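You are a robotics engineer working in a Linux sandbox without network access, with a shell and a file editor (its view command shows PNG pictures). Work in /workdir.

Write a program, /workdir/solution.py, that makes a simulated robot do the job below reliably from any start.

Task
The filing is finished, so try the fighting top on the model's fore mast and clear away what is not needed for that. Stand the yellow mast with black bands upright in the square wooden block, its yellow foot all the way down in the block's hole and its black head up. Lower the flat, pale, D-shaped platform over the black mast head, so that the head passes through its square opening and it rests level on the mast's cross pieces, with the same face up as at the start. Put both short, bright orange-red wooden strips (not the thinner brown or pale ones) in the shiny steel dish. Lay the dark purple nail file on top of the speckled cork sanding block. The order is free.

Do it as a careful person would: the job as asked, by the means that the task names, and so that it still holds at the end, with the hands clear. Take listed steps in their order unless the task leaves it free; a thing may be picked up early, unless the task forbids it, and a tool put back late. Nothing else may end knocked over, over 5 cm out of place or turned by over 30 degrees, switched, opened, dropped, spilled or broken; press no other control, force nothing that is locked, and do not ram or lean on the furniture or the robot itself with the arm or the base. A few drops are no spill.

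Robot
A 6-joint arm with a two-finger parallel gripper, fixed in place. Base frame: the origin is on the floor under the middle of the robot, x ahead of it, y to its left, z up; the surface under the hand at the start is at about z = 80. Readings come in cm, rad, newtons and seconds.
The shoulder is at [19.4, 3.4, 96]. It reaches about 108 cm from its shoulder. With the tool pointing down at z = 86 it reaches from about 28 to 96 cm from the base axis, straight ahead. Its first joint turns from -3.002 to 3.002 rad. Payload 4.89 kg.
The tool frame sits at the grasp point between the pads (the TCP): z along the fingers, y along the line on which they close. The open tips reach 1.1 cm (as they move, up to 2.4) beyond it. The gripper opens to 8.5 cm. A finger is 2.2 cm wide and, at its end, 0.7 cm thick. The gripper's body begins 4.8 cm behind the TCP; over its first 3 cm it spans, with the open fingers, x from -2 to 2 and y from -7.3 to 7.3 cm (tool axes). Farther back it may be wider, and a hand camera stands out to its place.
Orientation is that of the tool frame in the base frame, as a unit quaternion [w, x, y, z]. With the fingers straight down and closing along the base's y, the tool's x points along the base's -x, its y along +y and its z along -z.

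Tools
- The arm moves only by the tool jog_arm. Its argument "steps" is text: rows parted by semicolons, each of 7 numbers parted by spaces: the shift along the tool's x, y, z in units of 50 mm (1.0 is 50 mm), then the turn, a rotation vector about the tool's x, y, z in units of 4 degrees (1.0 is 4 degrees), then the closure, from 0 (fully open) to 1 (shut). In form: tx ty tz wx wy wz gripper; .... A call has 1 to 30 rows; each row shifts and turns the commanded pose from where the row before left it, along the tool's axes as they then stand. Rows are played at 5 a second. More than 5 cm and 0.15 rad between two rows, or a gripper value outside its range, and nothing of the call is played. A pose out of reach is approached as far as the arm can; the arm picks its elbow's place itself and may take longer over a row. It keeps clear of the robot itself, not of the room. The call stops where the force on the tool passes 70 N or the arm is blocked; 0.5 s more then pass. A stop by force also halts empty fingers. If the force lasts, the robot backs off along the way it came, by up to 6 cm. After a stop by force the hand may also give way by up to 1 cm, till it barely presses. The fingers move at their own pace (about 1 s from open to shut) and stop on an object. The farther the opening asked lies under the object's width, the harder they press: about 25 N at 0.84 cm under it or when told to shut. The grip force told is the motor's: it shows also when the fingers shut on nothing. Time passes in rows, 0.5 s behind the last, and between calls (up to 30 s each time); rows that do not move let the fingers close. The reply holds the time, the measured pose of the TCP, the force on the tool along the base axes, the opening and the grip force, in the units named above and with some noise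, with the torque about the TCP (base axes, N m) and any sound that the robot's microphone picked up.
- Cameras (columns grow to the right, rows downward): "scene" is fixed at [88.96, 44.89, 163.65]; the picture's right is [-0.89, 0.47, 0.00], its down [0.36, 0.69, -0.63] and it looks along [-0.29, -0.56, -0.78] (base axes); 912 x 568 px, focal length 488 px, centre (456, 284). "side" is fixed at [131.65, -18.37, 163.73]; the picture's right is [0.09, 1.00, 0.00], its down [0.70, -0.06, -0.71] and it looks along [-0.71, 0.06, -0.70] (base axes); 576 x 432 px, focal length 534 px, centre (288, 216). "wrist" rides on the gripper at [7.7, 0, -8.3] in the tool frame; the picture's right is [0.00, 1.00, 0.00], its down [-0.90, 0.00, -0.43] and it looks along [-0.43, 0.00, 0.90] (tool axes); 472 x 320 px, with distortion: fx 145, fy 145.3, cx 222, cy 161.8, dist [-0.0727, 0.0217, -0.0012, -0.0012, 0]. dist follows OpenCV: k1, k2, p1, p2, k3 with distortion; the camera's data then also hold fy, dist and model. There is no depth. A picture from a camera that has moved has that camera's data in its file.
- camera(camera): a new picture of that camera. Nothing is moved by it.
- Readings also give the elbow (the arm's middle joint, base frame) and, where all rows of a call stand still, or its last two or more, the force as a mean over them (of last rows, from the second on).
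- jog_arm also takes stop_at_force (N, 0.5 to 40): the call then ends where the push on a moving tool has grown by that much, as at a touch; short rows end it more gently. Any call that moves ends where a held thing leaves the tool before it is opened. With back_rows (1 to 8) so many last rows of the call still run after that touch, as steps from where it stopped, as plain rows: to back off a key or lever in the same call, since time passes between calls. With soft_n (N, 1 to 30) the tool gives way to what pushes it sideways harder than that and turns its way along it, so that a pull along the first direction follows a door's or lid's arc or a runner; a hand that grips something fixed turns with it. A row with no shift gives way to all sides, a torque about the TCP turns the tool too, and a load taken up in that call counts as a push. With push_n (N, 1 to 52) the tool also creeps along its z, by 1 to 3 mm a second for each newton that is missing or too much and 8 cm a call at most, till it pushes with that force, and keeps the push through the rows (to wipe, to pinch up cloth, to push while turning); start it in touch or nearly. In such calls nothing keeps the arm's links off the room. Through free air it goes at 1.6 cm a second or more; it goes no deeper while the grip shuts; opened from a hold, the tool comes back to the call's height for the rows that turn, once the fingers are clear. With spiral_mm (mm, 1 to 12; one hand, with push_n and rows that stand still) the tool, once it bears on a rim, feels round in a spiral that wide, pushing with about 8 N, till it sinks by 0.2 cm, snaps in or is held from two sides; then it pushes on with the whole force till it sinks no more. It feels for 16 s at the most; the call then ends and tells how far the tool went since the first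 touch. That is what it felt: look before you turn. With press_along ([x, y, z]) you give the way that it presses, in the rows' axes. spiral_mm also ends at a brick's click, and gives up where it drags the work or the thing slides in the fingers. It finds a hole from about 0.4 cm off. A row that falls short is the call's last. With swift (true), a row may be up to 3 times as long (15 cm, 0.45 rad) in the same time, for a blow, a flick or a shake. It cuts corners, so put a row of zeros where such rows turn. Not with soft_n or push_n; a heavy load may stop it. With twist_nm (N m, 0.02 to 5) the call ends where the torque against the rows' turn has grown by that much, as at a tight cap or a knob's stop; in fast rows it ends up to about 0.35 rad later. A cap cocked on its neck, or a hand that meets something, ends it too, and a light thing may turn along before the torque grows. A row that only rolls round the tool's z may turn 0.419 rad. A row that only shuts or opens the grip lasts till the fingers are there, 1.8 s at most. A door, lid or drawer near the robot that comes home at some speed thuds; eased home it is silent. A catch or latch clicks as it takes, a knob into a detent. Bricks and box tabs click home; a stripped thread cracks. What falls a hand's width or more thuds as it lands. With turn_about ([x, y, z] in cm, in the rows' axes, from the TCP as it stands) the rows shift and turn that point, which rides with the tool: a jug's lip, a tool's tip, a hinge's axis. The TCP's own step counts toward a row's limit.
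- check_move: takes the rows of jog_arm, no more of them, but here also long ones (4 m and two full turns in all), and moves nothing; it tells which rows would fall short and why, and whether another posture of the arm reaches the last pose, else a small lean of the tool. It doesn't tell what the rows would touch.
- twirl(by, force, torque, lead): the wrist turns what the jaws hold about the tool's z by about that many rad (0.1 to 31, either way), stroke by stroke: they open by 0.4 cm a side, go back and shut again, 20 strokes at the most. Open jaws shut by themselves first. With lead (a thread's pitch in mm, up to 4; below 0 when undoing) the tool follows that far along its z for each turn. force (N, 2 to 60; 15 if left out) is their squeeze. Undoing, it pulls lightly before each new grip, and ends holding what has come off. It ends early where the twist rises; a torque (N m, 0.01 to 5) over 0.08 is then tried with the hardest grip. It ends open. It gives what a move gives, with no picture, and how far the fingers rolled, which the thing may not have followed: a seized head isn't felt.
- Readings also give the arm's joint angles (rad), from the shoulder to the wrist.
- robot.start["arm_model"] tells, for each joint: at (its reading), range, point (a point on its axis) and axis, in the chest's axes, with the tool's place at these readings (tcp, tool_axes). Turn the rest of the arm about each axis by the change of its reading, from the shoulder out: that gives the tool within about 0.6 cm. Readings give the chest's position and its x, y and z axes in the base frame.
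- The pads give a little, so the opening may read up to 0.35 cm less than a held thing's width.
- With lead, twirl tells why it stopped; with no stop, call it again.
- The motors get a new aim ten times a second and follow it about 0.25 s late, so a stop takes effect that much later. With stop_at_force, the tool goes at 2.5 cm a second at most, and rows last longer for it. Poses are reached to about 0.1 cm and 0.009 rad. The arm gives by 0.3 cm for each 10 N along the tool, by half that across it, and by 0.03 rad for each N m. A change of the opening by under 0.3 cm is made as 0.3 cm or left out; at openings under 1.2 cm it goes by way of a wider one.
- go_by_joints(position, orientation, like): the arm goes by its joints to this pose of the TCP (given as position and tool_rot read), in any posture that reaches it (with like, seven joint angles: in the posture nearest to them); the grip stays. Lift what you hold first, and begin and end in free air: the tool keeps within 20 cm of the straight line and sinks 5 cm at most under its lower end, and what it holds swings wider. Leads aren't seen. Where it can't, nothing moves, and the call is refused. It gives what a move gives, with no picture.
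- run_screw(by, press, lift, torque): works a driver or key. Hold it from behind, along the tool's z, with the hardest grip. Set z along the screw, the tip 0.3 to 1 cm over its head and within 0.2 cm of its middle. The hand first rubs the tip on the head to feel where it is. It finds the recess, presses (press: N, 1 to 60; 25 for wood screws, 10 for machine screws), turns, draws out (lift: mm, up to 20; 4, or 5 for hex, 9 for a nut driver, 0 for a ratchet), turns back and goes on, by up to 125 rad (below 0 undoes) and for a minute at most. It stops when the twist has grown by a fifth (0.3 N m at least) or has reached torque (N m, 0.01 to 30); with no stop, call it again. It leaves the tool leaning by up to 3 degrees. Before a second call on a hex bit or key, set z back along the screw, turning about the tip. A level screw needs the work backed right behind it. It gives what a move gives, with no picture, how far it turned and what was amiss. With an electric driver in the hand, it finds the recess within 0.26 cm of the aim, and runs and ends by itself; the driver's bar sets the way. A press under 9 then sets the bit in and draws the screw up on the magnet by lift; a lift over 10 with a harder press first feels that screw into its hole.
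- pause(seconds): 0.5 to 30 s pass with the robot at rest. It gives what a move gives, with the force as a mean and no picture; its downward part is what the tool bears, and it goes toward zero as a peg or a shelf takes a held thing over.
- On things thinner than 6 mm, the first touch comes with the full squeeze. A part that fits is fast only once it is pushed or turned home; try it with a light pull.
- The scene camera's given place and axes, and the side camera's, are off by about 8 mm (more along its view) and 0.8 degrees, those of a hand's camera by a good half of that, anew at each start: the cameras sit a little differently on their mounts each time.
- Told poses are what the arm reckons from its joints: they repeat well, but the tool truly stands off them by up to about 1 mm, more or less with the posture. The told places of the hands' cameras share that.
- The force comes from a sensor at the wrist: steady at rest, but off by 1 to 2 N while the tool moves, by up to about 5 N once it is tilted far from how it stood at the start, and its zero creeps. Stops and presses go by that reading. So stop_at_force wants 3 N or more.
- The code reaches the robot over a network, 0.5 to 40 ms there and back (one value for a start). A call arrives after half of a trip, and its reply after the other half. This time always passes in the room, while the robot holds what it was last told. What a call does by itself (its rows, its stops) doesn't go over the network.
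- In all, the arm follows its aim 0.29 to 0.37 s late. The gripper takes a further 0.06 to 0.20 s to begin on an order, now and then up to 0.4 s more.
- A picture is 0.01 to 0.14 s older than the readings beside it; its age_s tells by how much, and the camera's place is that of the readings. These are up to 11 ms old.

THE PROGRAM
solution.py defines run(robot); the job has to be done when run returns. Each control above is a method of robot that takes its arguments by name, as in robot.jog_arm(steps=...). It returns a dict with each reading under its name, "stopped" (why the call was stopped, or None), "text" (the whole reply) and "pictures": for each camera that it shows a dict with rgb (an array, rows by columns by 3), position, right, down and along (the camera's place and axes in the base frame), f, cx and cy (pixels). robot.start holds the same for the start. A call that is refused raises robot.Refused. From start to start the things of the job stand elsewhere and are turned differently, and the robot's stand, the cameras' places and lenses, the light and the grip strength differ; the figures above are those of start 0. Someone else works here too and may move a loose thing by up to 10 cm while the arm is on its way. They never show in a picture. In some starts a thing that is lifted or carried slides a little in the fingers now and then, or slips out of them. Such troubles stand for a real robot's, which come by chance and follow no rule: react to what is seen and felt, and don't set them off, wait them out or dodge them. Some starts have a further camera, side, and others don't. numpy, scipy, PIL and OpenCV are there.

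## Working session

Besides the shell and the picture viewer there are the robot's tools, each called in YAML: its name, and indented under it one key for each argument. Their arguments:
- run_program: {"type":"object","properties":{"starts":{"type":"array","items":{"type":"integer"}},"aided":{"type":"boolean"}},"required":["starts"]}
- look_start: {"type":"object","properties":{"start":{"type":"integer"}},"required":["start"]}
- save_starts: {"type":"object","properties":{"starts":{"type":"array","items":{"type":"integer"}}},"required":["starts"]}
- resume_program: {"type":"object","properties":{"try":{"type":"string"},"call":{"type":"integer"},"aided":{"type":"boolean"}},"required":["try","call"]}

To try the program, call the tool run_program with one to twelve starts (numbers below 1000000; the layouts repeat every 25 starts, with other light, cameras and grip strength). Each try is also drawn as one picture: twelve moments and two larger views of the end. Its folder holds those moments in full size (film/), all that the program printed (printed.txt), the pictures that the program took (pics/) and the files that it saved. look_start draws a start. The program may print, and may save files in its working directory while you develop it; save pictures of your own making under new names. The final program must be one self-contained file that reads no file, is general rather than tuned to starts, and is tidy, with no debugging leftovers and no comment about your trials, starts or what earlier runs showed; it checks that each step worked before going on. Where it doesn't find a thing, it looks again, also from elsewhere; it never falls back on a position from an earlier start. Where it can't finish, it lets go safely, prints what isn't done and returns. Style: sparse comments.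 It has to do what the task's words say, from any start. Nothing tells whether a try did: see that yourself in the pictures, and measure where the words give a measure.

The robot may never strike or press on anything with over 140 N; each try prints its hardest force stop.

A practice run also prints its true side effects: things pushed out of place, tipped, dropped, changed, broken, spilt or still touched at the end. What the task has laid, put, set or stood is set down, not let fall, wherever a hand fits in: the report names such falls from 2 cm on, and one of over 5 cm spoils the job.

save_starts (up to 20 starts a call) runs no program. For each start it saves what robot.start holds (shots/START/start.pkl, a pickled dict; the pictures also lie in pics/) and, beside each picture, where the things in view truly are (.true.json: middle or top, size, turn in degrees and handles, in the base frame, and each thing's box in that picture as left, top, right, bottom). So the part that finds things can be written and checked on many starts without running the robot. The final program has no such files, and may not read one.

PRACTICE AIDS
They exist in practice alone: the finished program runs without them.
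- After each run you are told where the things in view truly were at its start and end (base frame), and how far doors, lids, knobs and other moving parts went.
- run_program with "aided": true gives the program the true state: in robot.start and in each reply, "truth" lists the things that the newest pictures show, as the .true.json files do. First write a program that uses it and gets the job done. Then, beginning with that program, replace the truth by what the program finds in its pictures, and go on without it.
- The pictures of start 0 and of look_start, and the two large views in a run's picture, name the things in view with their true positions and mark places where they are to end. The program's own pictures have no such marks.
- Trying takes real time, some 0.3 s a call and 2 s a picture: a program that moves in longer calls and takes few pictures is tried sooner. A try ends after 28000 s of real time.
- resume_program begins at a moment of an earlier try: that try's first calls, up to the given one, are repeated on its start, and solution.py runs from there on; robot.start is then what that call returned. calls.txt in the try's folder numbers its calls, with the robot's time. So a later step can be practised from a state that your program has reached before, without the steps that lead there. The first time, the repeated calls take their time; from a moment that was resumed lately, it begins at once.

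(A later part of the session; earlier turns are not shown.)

run_program:
  starts: [1,8,12,3,0]
  aided: true

```text
start 1: the program ran to its end; ended at 339 s after 186 calls; force stops 0; side effects: fighting top was dropped, not set down; picture: runs/029_start1/film.png
truly, at the start (base frame, cm): fore mast middle [61.7, -4.8, 81.8], turned 45.0 degrees; mast block socket top [42.4, -28.3, 80.8], turned -135.0 degrees; fighting top middle [76.2, -27.1, 80.5], turned -131.0 degrees; mast crosstrees top [55.0, -11.5, 82.6], turned 45.0 degrees; notched trestletree middle [77.4, -44.6, 80.5], turned 80.0 degrees; parts dish top [15.0, -41.7, 81.0], turned 88.0 degrees; notched trestletree middle [79.7, -34.1, 80.5], turned 122.0 degrees; nail file middle [80.0, -23.5, 80.5], turned -57.0 degrees; sanding block middle [80.6, 8.4, 81.5], turned -65.0 degrees; mast holding block middle [42.4, -28.3, 82.1], turned -135.0 degrees; pin vice middle [78.6, -16.3, 81.0], turned -67.0 degrees; walnut batten middle [69.2, -28.5, 80.4], turned -174.0 degrees; glue tube cap middle [81.8, -15.2, 81.0], turned 174.0 degrees; glue tube middle [81.6, -17.1, 80.7], turned 174.0 degrees; black bottle cap middle [82.3, -22.2, 80.7], turned -135.0 degrees; marker cap middle [87.1, -12.6, 80.7], turned 111.0 degrees
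truly, at the end (base frame, cm): fore mast middle [42.4, -28.2, 95.5], turned -135.0 degrees; mast block socket top [42.4, -28.3, 80.8], turned -135.0 degrees; fighting top middle [42.1, -28.2, 105.2], turned -136.0 degrees; mast crosstrees top [42.4, -28.2, 105.0], turned -135.0 degrees; notched trestletree middle [13.7, -41.9, 81.1], turned 100.0 degrees; parts dish top [15.0, -41.7, 81.0], turned 88.0 degrees; notched trestletree middle [16.1, -41.4, 81.1], turned 100.0 degrees; nail file middle [80.7, 8.1, 83.2], turned -64.0 degrees; sanding block middle [80.6, 8.4, 81.5], turned -65.0 degrees; mast holding block middle [42.4, -28.3, 82.1], turned -135.0 degrees; walnut batten middle [69.2, -28.5, 80.4], turned -174.0 degrees; empty zip bag middle [69.1, -36.5, 80.4], its own corners [[72.8, -29.6, 80.4], [60.7, -35.3, 80.4], [64.6, -43.7, 80.4], [76.8, -37.9, 80.4]], 100% lying open; drill switch middle [48.4, -70.0, 97.7], turned to -12.0 degrees (shut -12.0, open 12.0)
truly, parts that move: drill switch turns from -12 (shut) to 12 (open) degrees: -12 at the start, -12 to -12 on the way, -12 at the end; drill quill slides from 0 (shut) to 30 (open) mm: -0 at the start, -0 to -0 on the way, -0 at the end; drill chuck turns from 0 (shut) to 360 (open) degrees: 0 at the start, 0 to 0 on the way, 0 at the end; serving lay shaft turns from 0 (shut) to 360 (open) degrees: -0 at the start, -0 to -0 on the way, -0 at the end; serving bobbin slides from 0 (shut) to 130 (open) mm: 0 at the start, 0 to 0 on the way, 0 at the end
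Done.

start 8: the program ran to its end; ended at 369 s after 204 calls; force stops 0; side effects: fighting top was dropped, not set down; picture: runs/029_start8/film.png
truly, at the start (base frame, cm): fore mast middle [61.7, -4.8, 81.8], turned 45.0 degrees; mast block socket top [42.4, -28.3, 80.8], turned -135.0 degrees; fighting top middle [76.2, -27.1, 80.5], turned -131.0 degrees; mast crosstrees top [55.0, -11.5, 82.6], turned 45.0 degrees; notched trestletree middle [70.2, -54.4, 80.5], turned 175.0 degrees; parts dish top [17.7, -56.4, 81.0], turned -110.0 degrees; notched trestletree middle [82.0, -41.4, 80.5], turned -151.0 degrees; nail file middle [79.9, -23.5, 80.5], turned -57.0 degrees; sanding block middle [80.3, 19.8, 81.5], turned 173.0 degrees
truly, at the end (base frame, cm): fore mast middle [42.4, -28.3, 95.5], turned -135.0 degrees; mast block socket top [42.4, -28.3, 80.8], turned -135.0 degrees; fighting top middle [42.3, -28.4, 105.2], turned -135.0 degrees; mast crosstrees top [42.4, -28.3, 105.0], turned -135.0 degrees; notched trestletree middle [18.9, -56.1, 81.1], turned 100.0 degrees; parts dish top [17.7, -56.4, 81.0], turned -110.0 degrees; notched trestletree middle [16.3, -56.5, 81.1], turned 100.0 degrees; nail file middle [80.6, 19.7, 83.2], turned -7.0 degrees; sanding block middle [80.3, 19.8, 81.5], turned 173.0 degrees; mast holding block middle [42.4, -28.3, 82.1], turned -135.0 degrees; walnut batten middle [69.2, -28.5, 80.4], turned -174.0 degrees; empty zip bag middle [69.1, -36.5, 80.4], its own corners [[72.8, -29.6, 80.4], [60.7, -35.3, 80.4], [64.6, -43.7, 80.4], [76.8, -37.9, 80.4]], 100% lying open; drill switch middle [48.4, -70.0, 97.7], turned to -12.0 degrees (shut -12.0, open 12.0)
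truly, parts that move: drill switch turns from -12 (shut) to 12 (open) degrees: -12 at the start, -12 to -12 on the way, -12 at the end; drill quill slides from 0 (shut) to 30 (open) mm: -0 at the start, -0 to -0 on the way, -0 at the end; drill feed lever turns from 0 (shut) to 60 (open) degrees: -0 at the start, -0 to -0 on the way, -0 at the end; drill chuck turns from 0 (shut) to 360 (open) degrees: 0 at the start, 0 to 0 on the way, 0 at the end; serving bobbin slides from 0 (shut) to 130 (open) mm: 0 at the start, 0 to 0 on the way, 0 at the end; serving lay shaft turns from 0 (shut) to 360 (open) degrees: -0 at the start, -0 to -0 on the way, -0 at the end; serving crank turns from 0 (shut) to 360 (open) degrees: -0 at the start, -0 to -0 on the way, -0 at the end
Done.

start 12: the program ran to its end; ended at 422 s after 237 calls; force stops 0; side effects: none; picture: runs/029_start12/film.png
truly, at the start (base frame, cm): fore mast middle [61.7, -4.8, 81.8], turned 45.0 degrees; mast block socket top [42.4, -28.3, 80.8], turned -135.0 degrees; fighting top middle [77.2, -26.9, 80.5], turned 34.0 degrees; mast crosstrees top [55.0, -11.5, 82.6], turned 45.0 degrees; notched trestletree middle [66.5, -48.9, 80.5], turned 119.0 degrees; parts dish top [21.0, -51.1, 81.0], turned -144.0 degrees; notched trestletree middle [74.4, -45.7, 80.5], turned 178.0 degrees; nail file middle [79.9, -23.5, 80.5], turned -57.0 degrees; sanding block middle [89.6, 12.8, 81.5], turned 160.0 degrees
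truly, at the end (base frame, cm): fore mast middle [42.5, -28.3, 95.5], turned -135.0 degrees; mast block socket top [42.5, -28.3, 80.8], turned -135.0 degrees; fighting top middle [42.5, -27.9, 105.2], turned 45.0 degrees; mast crosstrees top [42.5, -28.3, 105.0], turned -135.0 degrees; notched trestletree middle [23.2, -50.8, 81.2], turned 102.0 degrees; parts dish top [21.0, -51.1, 81.0], turned -144.0 degrees; notched trestletree middle [20.0, -51.2, 81.1], turned 110.0 degrees; nail file middle [89.7, 12.5, 83.2], turned 159.0 degrees; sanding block middle [89.6, 12.8, 81.5], turned 160.0 degrees; mast holding block middle [42.5, -28.3, 82.1], turned -135.0 degrees; walnut batten middle [69.2, -28.5, 80.4], turned -174.0 degrees; empty zip bag middle [69.1, -36.5, 80.4], its own corners [[72.8, -29.6, 80.4], [60.7, -35.3, 80.4], [64.6, -43.7, 80.4], [76.8, -37.9, 80.4]], 100% lying open; drill switch middle [48.4, -70.0, 97.7], turned to -12.0 degrees (shut -12.0, open 12.0)
truly, parts that move: drill switch turns from -12 (shut) to 12 (open) degrees: -12 at the start, -12 to -12 on the way, -12 at the end; drill quill slides from 0 (shut) to 30 (open) mm: -0 at the start, -0 to -0 on the way, -0 at the end; drill feed lever turns from 0 (shut) to 60 (open) degrees: -0 at the start, -0 to -0 on the way, -0 at the end; drill chuck turns from 0 (shut) to 360 (open) degrees: 0 at the start, 0 to 0 on the way, 0 at the end; serving lay shaft turns from 0 (shut) to 360 (open) degrees: -0 at the start, -0 to -0 on the way, -0 at the end; serving crank turns from 0 (shut) to 360 (open) degrees: -0 at the start, -0 to -0 on the way, -0 at the end; serving bobbin slides from 0 (shut) to 130 (open) mm: 0 at the start, 0 to 0 on the way, 0 at the end
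Done.

start 3: the program ran to its end; ended at 1105 s after 404 calls; force stops 0; side effects: none; picture: runs/029_start3/film.png
truly, at the start (base frame, cm): fore mast middle [61.7, -11.9, 81.8], turned 45.0 degrees; mast block socket top [42.4, -35.4, 80.8], turned -135.0 degrees; fighting top middle [76.2, -34.2, 80.5], turned -131.0 degrees; mast crosstrees top [55.0, -18.6, 82.6], turned 45.0 degrees; notched trestletree middle [59.5, -57.4, 80.5], turned -141.0 degrees; parts dish top [18.6, -59.2, 81.0], turned -68.0 degrees; notched trestletree middle [72.0, -52.5, 80.5], turned -128.0 degrees; nail file middle [79.9, -30.6, 80.5], turned -57.0 degrees; sanding block middle [82.5, 11.8, 81.5], turned -160.0 degrees
truly, at the end (base frame, cm): fore mast middle [42.4, -35.4, 95.6], turned -135.0 degrees; mast block socket top [42.4, -35.4, 80.8], turned -135.0 degrees; fighting top middle [62.6, -16.7, 80.2], turned -136.0 degrees; mast crosstrees top [42.4, -35.4, 105.0], turned -135.0 degrees; notched trestletree middle [20.0, -58.9, 81.1], turned 100.0 degrees; parts dish top [18.6, -59.2, 81.0], turned -68.0 degrees; notched trestletree middle [17.6, -59.7, 81.1], turned -80.0 degrees; nail file middle [83.1, 12.0, 83.2], turned 19.0 degrees; sanding block middle [82.5, 11.8, 81.5], turned -160.0 degrees; pin vice middle [78.6, -23.4, 81.0], turned -67.0 degrees; walnut batten middle [69.2, -35.6, 80.4], turned -174.0 degrees; glue tube middle [81.6, -24.2, 80.7], turned 174.0 degrees; black bottle cap middle [82.3, -29.3, 80.7], turned -135.0 degrees; paper scrap middle [84.4, -28.1, 80.4], its own corners [[83.5, -25.4, 80.3], [80.4, -29.1, 80.3], [86.4, -31.6, 80.4], [87.2, -27.9, 80.6]], 100% lying open; marker cap middle [87.1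, -19.7, 80.7], turned 111.0 degrees; steel rule middle [87.0, -20.5, 80.3], turned 106.0 degrees
truly, parts that move: drill switch turns from -12 (shut) to 12 (open) degrees: -12 at the start, -12 to -12 on the way, -12 at the end; drill quill slides from 0 (shut) to 30 (open) mm: -0 at the start, -0 to -0 on the way, -0 at the end; drill feed lever turns from 0 (shut) to 60 (open) degrees: -0 at the start, -0 to -0 on the way, -0 at the end; drill chuck turns from 0 (shut) to 360 (open) degrees: 0 at the start, 0 to 0 on the way, 0 at the end; serving crank turns from 0 (shut) to 360 (open) degrees: -0 at the start, -0 to -0 on the way, -0 at the end; serving bobbin slides from 0 (shut) to 130 (open) mm: 0 at the start, 0 to 0 on the way, 0 at the end; serving lay shaft turns from 0 (shut) to 360 (open) degrees: -0 at the start, -0 to -0 on the way, -0 at the end; vice knob turns from 0 (shut) to 2160 (open) degrees: 0 at the start, 0 to 0 on the way, 0 at the end
Not done: put both strips in the dish (the dish was not found)
Not done: lay the nail file on the sanding block (no room for the arm)
Not done: stand the mast in its block (no clear way for the arm)
Not done: fit the platform on the mast (no clear way for the arm)

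start 0: the program ran to its end; ended at 1101 s after 582 calls; force stops 0; side effects: fighting top was dropped, not set down; picture: runs/029_start0/film.png
truly, at the start (base frame, cm): fore mast middle [61.7, -4.8, 81.8], turned 45.0 degrees; mast block socket top [42.4, -28.3, 80.8], turned -135.0 degrees; fighting top middle [77.9, -46.0, 80.5], turned -72.0 degrees; mast crosstrees top [55.0, -11.5, 82.6], turned 45.0 degrees; notched trestletree middle [59.5, -48.6, 80.5], turned 111.0 degrees; parts dish top [24.3, -40.9, 81.0], turned -16.0 degrees; notched trestletree middle [64.4, -47.5, 80.5], turned -95.0 degrees; nail file middle [80.0, -23.5, 80.5], turned -57.0 degrees; sanding block middle [86.6, 16.2, 81.5], turned 33.0 degrees; drill switch middle [48.4, -70.0, 97.7], turned to -12.0 degrees (shut -12.0, open 12.0); steel parts dish middle [24.3, -40.9, 81.5], turned -16.0 degrees; drill feed lever middle [45.4, -76.2, 102.1], turned to -0.0 degrees (shut 0.0, open 60.0); cotton rag middle [38.3, -59.3, 80.1], its own corners [[36.8, -50.1, 80.1], [36.8, -50.2, 80.3], [47.2, -61.0, 80.2], [47.2, -60.8, 80.1]], 52% lying open; drill quill middle [49.5, -73.5, 95.1], slid to -0.0 (shut 0.0, open 3.0); mast holding block middle [42.4, -28.3, 82.1], turned -135.0 degrees; drill chuck middle [49.5, -73.5, 89.9], turned to 0.0 degrees (shut 0.0, open 360.0)
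truly, at the end (base frame, cm): fore mast middle [42.5, -28.3, 95.5], turned -135.0 degrees; mast block socket top [42.4, -28.3, 80.8], turned -135.0 degrees; fighting top middle [14.5, -14.7, 4.8], turned 103.0 degrees; mast crosstrees top [42.5, -28.3, 105.0], turned -135.0 degrees; notched trestletree middle [23.0, -41.2, 81.1], turned 110.0 degrees; parts dish top [24.3, -40.9, 81.0], turned -16.0 degrees; notched trestletree middle [25.3, -40.5, 81.1], turned -70.0 degrees; nail file middle [86.8, 16.6, 83.2], turned 32.0 degrees; sanding block middle [86.6, 16.2, 81.5], turned 33.0 degrees; steel parts dish middle [24.3, -40.9, 81.5], turned -16.0 degrees; mast holding block middle [42.4, -28.3, 82.1], turned -135.0 degrees; cotton rag middle [38.3, -59.3, 80.1], its own corners [[36.8, -50.1, 80.1], [36.8, -50.2, 80.3], [47.2, -61.0, 80.2], [47.2, -60.8, 80.1]], 52% lying open
truly, parts that move: drill switch turns from -12 (shut) to 12 (open) degrees: -12 at the start, -12 to -12 on the way, -12 at the end; drill feed lever turns from 0 (shut) to 60 (open) degrees: -0 at the start, -0 to -0 on the way, -0 at the end; drill quill slides from 0 (shut) to 30 (open) mm: -0 at the start, -0 to -0 on the way, -0 at the end; drill chuck turns from 0 (shut) to 360 (open) degrees: 0 at the start, 0 to 0 on the way, 0 at the end; serving bobbin slides from 0 (shut) to 130 (open) mm: 0 at the start, 0 to 0 on the way, 0 at the end; serving lay shaft turns from 0 (shut) to 360 (open) degrees: -0 at the start, -0 to -0 on the way, -0 at the end; sanding disc turns from 0 (shut) to 360 (open) degrees: 0 at the start, 0 to 0 on the way, 0 at the end; vice knob turns from 0 (shut) to 2160 (open) degrees: 0 at the start, 0 to 0 on the way, 0 at the end
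Not done: fit the platform on the mast (the platform was not found)
```

```bash
cd /workdir; for s in 1 8 12 0; do echo "== $s"; grep -E "FORCED|MOVED top|rim_shows|turn_top|draw_top|reseat|!!" runs/029_start$s/dbg.txt | cut -c1-110 | head -9; done; echo == 3; sed -n '/FORCED/,$p' runs/029_start3/dbg.txt | grep -v -E "\.pic|^ *\.jog [0-9]+ (1|2)  t" | head -90 | cut -c1-120 | tail -62
```

```text
== 1
 ~FORCED top [41.95, -28.06, 115.77]
!! fit_top Dropped it slipped out of the fingers
  ~MOVED top [ 41.9 -28.4 105.2] -137.0 0
 > reseat_top  #152 t285
== 8
 ~FORCED top [42.22, -28.24, 115.71]
!! fit_top Dropped it slipped out of the fingers
  ~MOVED top [ 41.8 -28.5 105.2] -131.0 0
 > reseat_top  #169 t306
  ~MOVED top [ 42.3 -28.4 105.2] -135.0 0
== 12
   !! confirm Trouble the orange strip is not where it was
 !! pick Dropped it slipped out of the fingers
!! clear_strip Dropped it slipped out of the fingers
!! clear_strip Dropped it slipped out of the fingers
 ~FORCED top [43.3, -26.96, 115.54]
!! fit_top Dropped it slipped out of the fingers
  ~MOVED top [ 42.4 -28.  105.2] 44.0 0
 > reseat_top  #203 t371
== 0
   ~MOVED top [67.3 -9.9 80.2] -134.0 0
 ~FORCED top [42.86, -28.47, 117.36]
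!! fit_top Dropped it slipped out of the fingers
  ~MOVED top [ 14.6 -14.7   4.8] 103.0 0
!! fit_top Missing the platform was not found
!! fit_top Missing the platform was not found
!! fit_top Missing the platform was not found
!! fit_top Missing the platform was not found
!! fit_top Missing the platform was not found
== 3
   = confirm top [ 53.67 -27.17  80.2 ] 327.5 s0.92 ERR [0.04 0.06] 0.5
   .jog 179 6 4.0 t 326.7 [53.88, -26.95, 82.61] F [0.8, 1.6, 3.1] w 6.81 
   .jog 180 16 3.0 t 329.1 [53.88, -26.93, 82.09] F [1.4, 1.6, 3.4] w 6.81 stopped in row 9: the force on the tool chang
 > turn_top_over  #183 t333
  > park  #183 t333
   .jog 184 25  t 339.0 [60.46, -14.55, 84.63] F [2.8, 4.0, -2.7] w 5.64 
   > set_down  #184 t339
    .jog 186 6 4.0 t 341.9 [60.47, -14.57, 82.77] F [2.7, 3.7, -2.6] w 5.64 
    .jog 187 19 3.0 t 344.0 [60.47, -14.57, 82.28] F [3.1, 3.8, -2.5] w 5.64 stopped in row 8: the force on the tool cha
   .jog 191 11  t 350.1 [60.23, -14.26, 91.2] F [0.5, 0.6, 0.8] w 8.52 
   ~MOVED top [ 60.2 -14.3  80.2] -136.0 180
  = inspect top ([ 60.32 -14.31  80.2 ] 224.8 s0.74 ERR [-0.08  0.1 ] 0.8, )
  > pick top #192 t350
   = choose_grasp top Grasp[0.   1.57 1.05 5.7  6.8  0.  ]
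   > grip top #192 t350
    .jog 194 30  t 358.3 [59.63, -13.58, 90.02] F [-2.1, -1.7, 6.8] w 6.84 
    .jog 195 3  t 359.5 [59.65, -13.56, 86.72] F [-2.2, -1.5, 7.2] w 6.84 
    .jog 196 6 4 t 361.3 [59.68, -13.66, 84.23] F [-1.9, -1.3, 6.7] w 6.84 
    = confirm top [ 60.29 -14.31  80.2 ] 224.4 s0.84 ERR [-0.06  0.08] 0.4
    .jog 199 6 4.0 t 364.2 [59.69, -13.63, 82.41] F [-2.3, -1.5, 7.0] w 6.84 
    .jog 200 16 3.0 t 366.5 [59.67, -13.6, 81.9] F [-2.0, -1.3, 7.1] w 6.84 stopped in row 8: the force on the tool chan
  .jog 204 19  t 375.0 [61.63, -15.68, 87.38] F [3.2, 3.9, -3.8] w 5.64 
  .jog 205 7 4.0 t 377.1 [61.69, -15.69, 85.19] F [3.0, 3.7, -3.7] w 5.64 
  .jog 206 17 3.0 t 380.3 [61.69, -15.69, 84.11] F [3.2, 4.1, -2.9] w 5.64 stopped in row 13: the force on the tool chan
  .jog 208 6  t 383.5 [64.63, -18.73, 88.38] F [2.3, 4.3, -3.9] w 8.52 
= top_fitted  False
> fit_top  #209 t384
 > put_back  #209 t384
 !! top_on_mast Blocked no clear way for the arm
= top_fitted  False
> fit_top  #211 t386
 > put_back  #211 t386
 !! top_on_mast Blocked no clear way for the arm
= top_fitted  False
> fit_top  #213 t388
 > put_back  #213 t388
 !! top_on_mast Blocked no clear way for the arm
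= top_fitted  False
> fit_top  #215 t390
 > put_back  #215 t390
 !! top_on_mast Blocked no clear way for the arm
= top_fitted  False
> fit_top  #217 t392
 > put_back  #217 t392
 !! top_on_mast Blocked no clear way for the arm
= top_fitted  False
> fit_top  #219 t394
 > put_back  #219 t394
 !! top_on_mast Blocked no clear way for the arm
= top_fitted  False
> fit_top  #221 t396
 > put_back  #221 t396
 !! top_on_mast Blocked no clear way for the arm
> put_back  #222 t397
 !! inspect Blocked no room for the arm
 > sweep  #223 t398
 = sweep  ()
 = leads dish [ 19. -59.] 0.79 | [ 38. -14.] 0.45 | [ 67. -42.] 0.35 | [101. -69.] 0.30 | [ 18. -30.] 0.30
 !! inspect Blocked no room for the arm
 !! inspect Blocked no room for the arm
 > sweep  #223 t398
 = sweep  ()
```

```bash
cd /workdir && ls && wc -l src/*.py && cat build.sh && cat src/a_head.py src/b_arm.py
```

```text
__pycache__
aided.py
build.sh
crops.py
data.py
dev.py
dish.pkl
e1.py
e10.py
e11.py
e12.py
e13.py
e14.py
e15.py
e16.py
e17.py
e18.py
e19.py
e2.py
e20.py
e21.py
e3.py
e4.py
e5.py
e6.py
e7.py
e8.py
e9.py
ed.py
exlib.py
exp1.py
exp2.py
faces.pkl
fix.pkl
fix0.npy
kin0.py
lib.py
lib2.py
mont.py
notable.py
p1.py
p2.py
p3.py
p4.py
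p5.py
pale.pkl
pics
pv.py
runs
seg.py
shots
showlog.py
sol_dev_keep.py
solution.py
src
src_bak6
start0
summ.py
t1.py
t10.py
t11.py
t12.py
t13.py
t14.py
t15.py
t16.py
t17.py
t18.py
t19.py
t2.py
t20.py
t21.py
t22.py
t23.py
t24.py
t25.py
t26.py
t27.py
t28.py
t29.py
t3.py
t30.py
t31.py
t32.py
t33.py
t34.py
t35.py
t36.py
t37.py
t38.py
t39.py
t4.py
t40.py
t41.py
t42.py
t43.py
t44.py
t45.py
t46.py
t47.py
t48.py
t49.py
t5.py
t50.py
t51.py
t52.py
t53.py
t54.py
t55.py
t56.py
t57.py
t6.py
t7.py
t8.py
t9.py
v
vis0.py
  107 src/a_head.py
  240 src/b_arm.py
  465 src/c_see.py
  259 src/d_scout.py
  567 src/e_job.py
 1638 total
#!/bin/sh
cd /workdir
if [ "$1" = final ]; then cat src/[a-z]_*.py > solution.py; else (cat src/[a-z]_*.py; echo; echo "CHAOS=${1:-None}; SEED=${2:-0}"; cat dev.py) > solution.py; fi
python3 -m py_compile solution.py && wc -l solution.py
"""Clear the strips and the nail file away, stand the fore mast in its block and fit the fighting top.

Lengths are in cm and angles in rad, in the base frame unless a name says otherwise.
"""
import itertools
from collections import namedtuple
from contextlib import suppress

import cv2
import numpy as np
from scipy.ndimage import gaussian_filter, map_coordinates
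from scipy.optimize import least_squares
from scipy.spatial.transform import Rotation

UP = np.array([0.0, 0.0, 1.0])

JAW = 8.5
TIP_REACH = ([0.0, 1.3, 2.6, 4.3, 6.0, 7.3, 8.5], [2.40, 2.41, 2.38, 2.21, 1.87, 1.52, 1.09])
PAD_HALF = 1.1
FINGER = 0.7
POST = -1.87  # the first joint's angle at which the arm comes to the post on its stand
CRUISE = 7.5
HOVER = 2.5
ROOM = 3.0
PRELOAD = 0.12

BENCH = 80.0
WOOD = np.array([0.26, -0.33, 5.0])
MAT = (59, 45)
MAT_THICK = 0.3
STRIP = (5.4, 0.5)
FILE = (17.8, 1.9)
TOP = (5.7, 7.4)
CORK = (11.0, 6.2, 3.0)
DISH = (5.15, 2.9)
DISH_FLOOR = 1.0
BLOCK = (7.6, 4.2)
HOLE = (1.18, 3.4)
MAST_LENGTH = 29.5
MAST_RADIUS = 0.54
MAST_BANDS = 6.2 + 2.4 * np.arange(7)
MAST_TREES = 24.2
MAST_GRIP = 7.4
MAST_TILT = np.radians(4.9)
MAST_ANGLE = np.pi / 4


class Trouble(Exception):
    """A step did not work; it may be tried again."""


class Blocked(Trouble):
    """The arm has no clear way to a pose, and has not moved."""


class Missing(Trouble):
    """A thing was not found anywhere."""


class Dropped(Trouble):
    """What was carried left the fingers near a place."""

    def __init__(self, place):
        super().__init__("it slipped out of the fingers")
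        self.place = place


def rot(v):
    return cv2.Rodrigues(np.asarray(v, float))[0]


def rotvec(R):
    return Rotation.from_matrix(R).as_rotvec()


def unit(v):
    return np.asarray(v, float) / np.linalg.norm(v)


def heading(yaw):
    return np.array([np.cos(yaw), np.sin(yaw), 0.0])


def bearing(v):
    return np.arctan2(v[1], v[0])


def wrap(angle, period=2 * np.pi):
    return (angle + period / 2) % period - period / 2


def at_height(p, z):
    return np.array([p[0], p[1], z], float)


def apart(a, b):
    return np.hypot(a[0] - b[0], a[1] - b[1])


def facing(yaw, pitch=0.0):
    """Fingers down with the camera toward yaw, then swung toward the camera's side by pitch."""
    return np.c_[heading(yaw), heading(yaw - np.pi / 2), -UP] @ rot([0, pitch, 0])


def tip_reach(width):
    return float(np.interp(width, *TIP_REACH))


class Model:
    """Kinematics and a capsule outline of the arm."""

    def __init__(self, start):
        model = start["arm_model"]
        origin = np.array(start["chest position"], float)
        self.used = [i for i, axis in enumerate(model["axis"]) if np.linalg.norm(axis) > 0.5]
        self.zero, self.limits, points, self.axes = (
            np.array(model[key], float)[self.used] for key in ("at", "range", "point", "axis"))
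        self.limits[0, 0] = max(self.limits[0, 0], POST)
        self.points = points + origin
        self.tcp = np.array(model["tcp"], float) + origin
        self.tool = Rotation.from_matrix(np.array(model["tool_axes"], float).T).as_matrix()
        self.base = self.points[0]

    def forward(self, q):
        R, t, points, axes = np.eye(3), np.zeros(3), [], []
        for point, axis, angle in zip(self.points, self.axes, q - self.zero):
            points.append(R @ point + t)
            axes.append(R @ axis)
            turn = rot(axis * angle)
            t, R = t + R @ (point - turn @ point), R @ turn
        return R @ self.tcp + t, R @ self.tool, np.array(points), np.array(axes)

    def inverse(self, p, R, q):
        """Joint angles for a pose, followed on from q; None where they'd pass a limit."""
        for _ in range(25):
            here, turn, points, axes = self.forward(q)
            error = np.r_[p - here, 30 * cv2.Rodrigues(R @ turn.T)[0].ravel()]
            if error @ error < 4e-4:
                margin = np.array([0.05, 0.05, 0.15, 0.05, 0.05, 0.08])
                inside = np.all(q > self.limits[:, 0] + margin) and np.all(q < self.limits[:, 1] - 0.06)
                return q if inside and abs(np.sin(q[4])) > 0.25 else None
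            J = np.r_[np.cross(axes, here - points).T, 30 * axes.T]
            step = np.linalg.solve(J.T @ J + 0.3 * np.eye(6), J.T @ error)
            q = q + step * min(1.0, 0.4 / np.abs(step).max())
        return None

    def links(self, q):
        """The arm's links as capsules: (end, end, radius)."""
        _, _, P, A = self.forward(q)
        elbow = P[2] + A[1] * ((P[1] - P[2]) @ A[1])
        return [(P[0] - 18 * UP, P[0], 8.0), (P[0], P[1], 7.0), (P[1], elbow, 5.5), (elbow, P[2], 6.0),
                (P[2], P[3], 4.0), (P[3] - 1.5 * A[3], P[4], 4.2), (P[4] + 1.5 * A[4], P[4] - 10 * A[4], 4.2)]


def hand_at(p, R, width):
    """The hand's body, camera, knuckles and fingers as capsules."""
    y = width / 2 + 0.6
    hand = [((0, 0, -25.5), (0, 0, -9), 4.2), ((0, 0, -12), (7.7, 0, -9.5), 2.8),
            ((0, -5.2, -5), (0, 5.2, -5), 2.2), ((0, y, -3), (0, y, 1.1), 1.3), ((0, -y, -3), (0, -y, 1.1), 1.3)]
    return [(p + R @ a, p + R @ b, r) for a, b, r in hand]


def gap(points, capsules):
    """The least distance between points and capsules."""
    a, b, r = (np.array(part)[:, None] for part in zip(*capsules))
    along = np.clip(((points - a) * (b - a)).sum(-1) / ((b - a) ** 2).sum(-1), 0, 1)
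    return (np.linalg.norm(points - a - along[..., None] * (b - a), axis=-1) - r).min()


class Arm:
    """Moves the tool. (p, R) is the commanded pose, (true_p, true_R) the measured one."""

    def __init__(self, robot):
        self.robot = robot
        self.model = Model(robot.start)
        self.closure = 0.0
        self.load = None
        self.gripped = 0.0
        self.obstacle = None
        self.machines = None
        self.read(robot.start)
        self.p, self.R = self.true_p, self.true_R

    def read(self, reply):
        self.true_p = np.array(reply["position"], float)
        self.true_R = Rotation.from_quat(np.roll(reply["tool_rot"], -1)).as_matrix()
        self.q = np.array(reply["joint angles"], float)[self.model.used]
        self.width = reply["grip_width"]
        self.force = np.array(reply["contact_force"], float)

    def split(self, p, R):
        """A tool orientation as a lean and a yaw; the yaw is counted so that the wrist stays in range."""
        axis = np.cross(-UP, R[:, 2])
        lean = axis * np.arccos(np.clip(-R[2, 2], -1, 1)) / max(np.linalg.norm(axis), 1e-9)
        out = p - 24 * R[:, 2] - self.model.base
        middle = bearing(out) - np.arcsin(min(1, 13.3 / np.hypot(*out[:2]))) + np.pi
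        return lean, middle + wrap(bearing(rot(-lean) @ R[:, 0]) - middle)

    def line(self, start, end, step=4.0, ease=False):
        """Poses from start (left out) to end."""
        (lean0, yaw0), (lean1, yaw1) = self.split(*start), self.split(*end)
        turn = np.hypot(np.linalg.norm(lean1 - lean0), yaw1 - yaw0)
        count = max(1, int(np.ceil(max(np.linalg.norm(end[0] - start[0]) / step, turn / 0.12))))
        shares = np.ones(count)
        if ease and count > 1:
            shares = np.r_[0.35, 0.7, np.ones(count - 2), 0.7, 0.35]
        return [(start[0] + t * (end[0] - start[0]), rot(lean0 + t * (lean1 - lean0)) @ facing(yaw0 + t * (yaw1 - yaw0)))
                for t in np.cumsum(shares) / shares.sum()]

    def posture(self, p, R):
        out = p - self.model.base
        q1 = bearing(out) - np.arcsin(min(1, 13.3 / np.hypot(*out[:2])))
        return self.model.inverse(p, R, np.array([q1, 0.4, 1.6, 2.0, np.pi / 2, q1 + np.pi - self.split(p, R)[1]]))

    def room(self, p, R, q=None, obstacle=None):
        """How far arm, hand and load keep from each other, the machines and the standing mast; -inf out of reach."""
        q = self.posture(p, R) if q is None else q
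        if q is None:
            return -np.inf
        obstacle = self.obstacle if obstacle is None else obstacle
        links, hand = self.model.links(q), hand_at(p, R, JAW)
        room = gap(np.array([hand[1][1], p]), links[:5]) - 3
        if self.load is not None:
            load = p + self.load.points @ R.T
            room = min(room, gap(load, links))
            hand += [(point, point + 0.01, 0.5) for point in load]
        return min([room] + [gap(points, links + hand) - 0.5 for points in (obstacle, self.machines) if points is not None])

    def hang(self, R):
        """How far the hand and its load reach below the TCP."""
        points = [(PAD_HALF, 0, 2.4), (-PAD_HALF, 0, 2.4), (10.5, 0, -7.5)]
        points = np.array(points if self.load is None else points + list(self.load.points))
        return -(points @ R[2]).min()

    def within_reach(self, p, R):
        inward = unit(at_height(self.model.base - p, 0))
        spots = (p + inward * shift for shift in (0, 1, 2, 3.5, 5, 7, 10, 14, 18, -2, -4))
        return next((spot for spot in spots if self.posture(spot, R) is not None), p)

    def routes(self, p, R):
        """Ways to a pose as lists of corners: up, across and down, the low ones first."""
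        start = (self.p, self.R)
        low = BENCH + CRUISE + max(self.hang(turn) for _, turn in [start] + self.line(start, (p, R), 50))
        heights = [low, low + 8, low + 16]
        if self.obstacle is not None:
            heights.append(low - BENCH - CRUISE + self.obstacle[:, 2].max() + 4)
        for swing, height in itertools.product((0, 0.35, -0.35), heights):
            if swing and self.obstacle is None:
                return
            corners = []
            for spot, turn in (start, (p, R)):
                raised = at_height(spot, max(spot[2], height))
                if spot[2] < low - 3:
                    corners.append((at_height(spot, spot[2] + 2.5), turn))
                corners.append((self.within_reach(raised, turn), turn))
                if spot is p and spot[2] < low - 3:
                    corners[-2:] = corners[:-3:-1]
                if spot is not p and swing:
                    aside = self.model.base + rot(swing * UP) @ (at_height(raised, height) - self.model.base)
                    corners.append((self.within_reach(aside, turn), turn))
            yield corners + [(p, R)]

    def travel(self, p, R):
        """Go to a pose by the first way on which everything keeps clear."""
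        best, most = None, -np.inf
        wanted = min(ROOM, self.room(self.p, self.R, self.q) - 0.2, self.room(p, R) - 0.2)
        for corners in self.routes(p, R):
            poses, q, room = [], self.q, np.inf
            for corner in corners:
                last = poses[-1] if poses else (self.p, self.R)
                if np.linalg.norm(corner[0] - last[0]) > 0.01 or np.abs(corner[1] - last[1]).max() > 1e-3:
                    poses += self.line(last, corner, ease=True)
            for pose in poses:
                q = self.model.inverse(*pose, q)
                room = -np.inf if q is None else min(room, self.room(*pose, q))
                if room <= most:
                    break
            if room > most:
                best, most = poses, room
            if most >= wanted:
                break
        if best is None or most < min(1.0, wanted):
            raise Blocked("no clear way for the arm")
        self.play(best + [(p, R)])

    def reach(self, poses):
        """Go to the first of the poses that has room and a clear way; returns its number."""
        for number, (p, R) in enumerate(poses):
            if self.room(p, R) >= ROOM:
                with suppress(Blocked):
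                    self.travel(p, R)
                    return number
        raise Blocked("no room for the arm")

    def play(self, poses, guard=None):
        """Run through the poses, one a row. Returns True where the guard ended it at a touch."""
        for first in range(0, len(poses), 30):
            part, rows, (p, R) = poses[first:first + 30], [], (self.p, self.R)
            for next_p, next_R in part:
                row = np.r_[R.T @ (next_p - p) / 5, np.degrees(rotvec(R.T @ next_R)) / 4, self.closure]
                rows.append(" ".join(f"{value:.6f}" for value in row))
                p, R = next_p, next_R
            options = {"stop_at_force": guard} if guard else {}
            reply = self.robot.jog_arm(steps="; ".join(rows), **options)
            self.read(reply)
            why = reply["stopped"]
            emptied = "left the tool" in (why or "")
            lost = self.load is not None and (emptied or self.width < 0.55 * self.gripped)
            if why and guard and "as was asked" in why and not lost:
                way = unit(p - self.p)
                self.p, self.R = self.p + way * ((self.true_p - self.p) @ way), R
                return True
            astray = max(np.linalg.norm(self.true_p - p), 20 * np.linalg.norm(rotvec(R.T @ self.true_R)))
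            settled = first + 30 >= len(poses) and np.linalg.norm(self.force) < 4
            if not why and (astray > 2.5 or "out of reach" in reply["text"]):
                why = "it fell short"
            self.p, self.R = (self.true_p, self.true_R) if why or (astray > 0.4 and settled) else (p, R)
            if lost:
                self.load = None
                row = np.argmin([np.linalg.norm(spot - self.true_p) for spot, _ in part])
                raise Dropped(part[max(row - 2, 0)][0])
            if emptied:
                return self.move(*poses[-1], guard=guard)
            if why or np.linalg.norm(self.force) > 15:
                raise Trouble(f"the arm was stopped ({why})")
        return False

    def move(self, p, R=None, step=3.0, guard=None):
        """A straight move."""
        end = (np.asarray(p, float), self.R if R is None else R)
        return self.play(self.line((self.p, self.R), end, step, ease=not guard) + [end], guard)

    def lower(self, z, guard=3.0, slow=0.8):
        """Go straight down to z, gently over the last part. Returns True at a touch."""
        if self.p[2] > z + slow + 0.2 and self.move(at_height(self.p, z + slow), step=0.4, guard=guard + 1):
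            return True
        return self.move(at_height(self.p, z), step=0.1, guard=guard)

    def open_to(self, width):
        self.closure = float(np.clip(1 - width / JAW, 0, 1))
        self.load = None
        self.play([(self.p, self.R)])

    def shut(self):
        self.closure = 1.0
        self.play([(self.p, self.R)] * 2)
```

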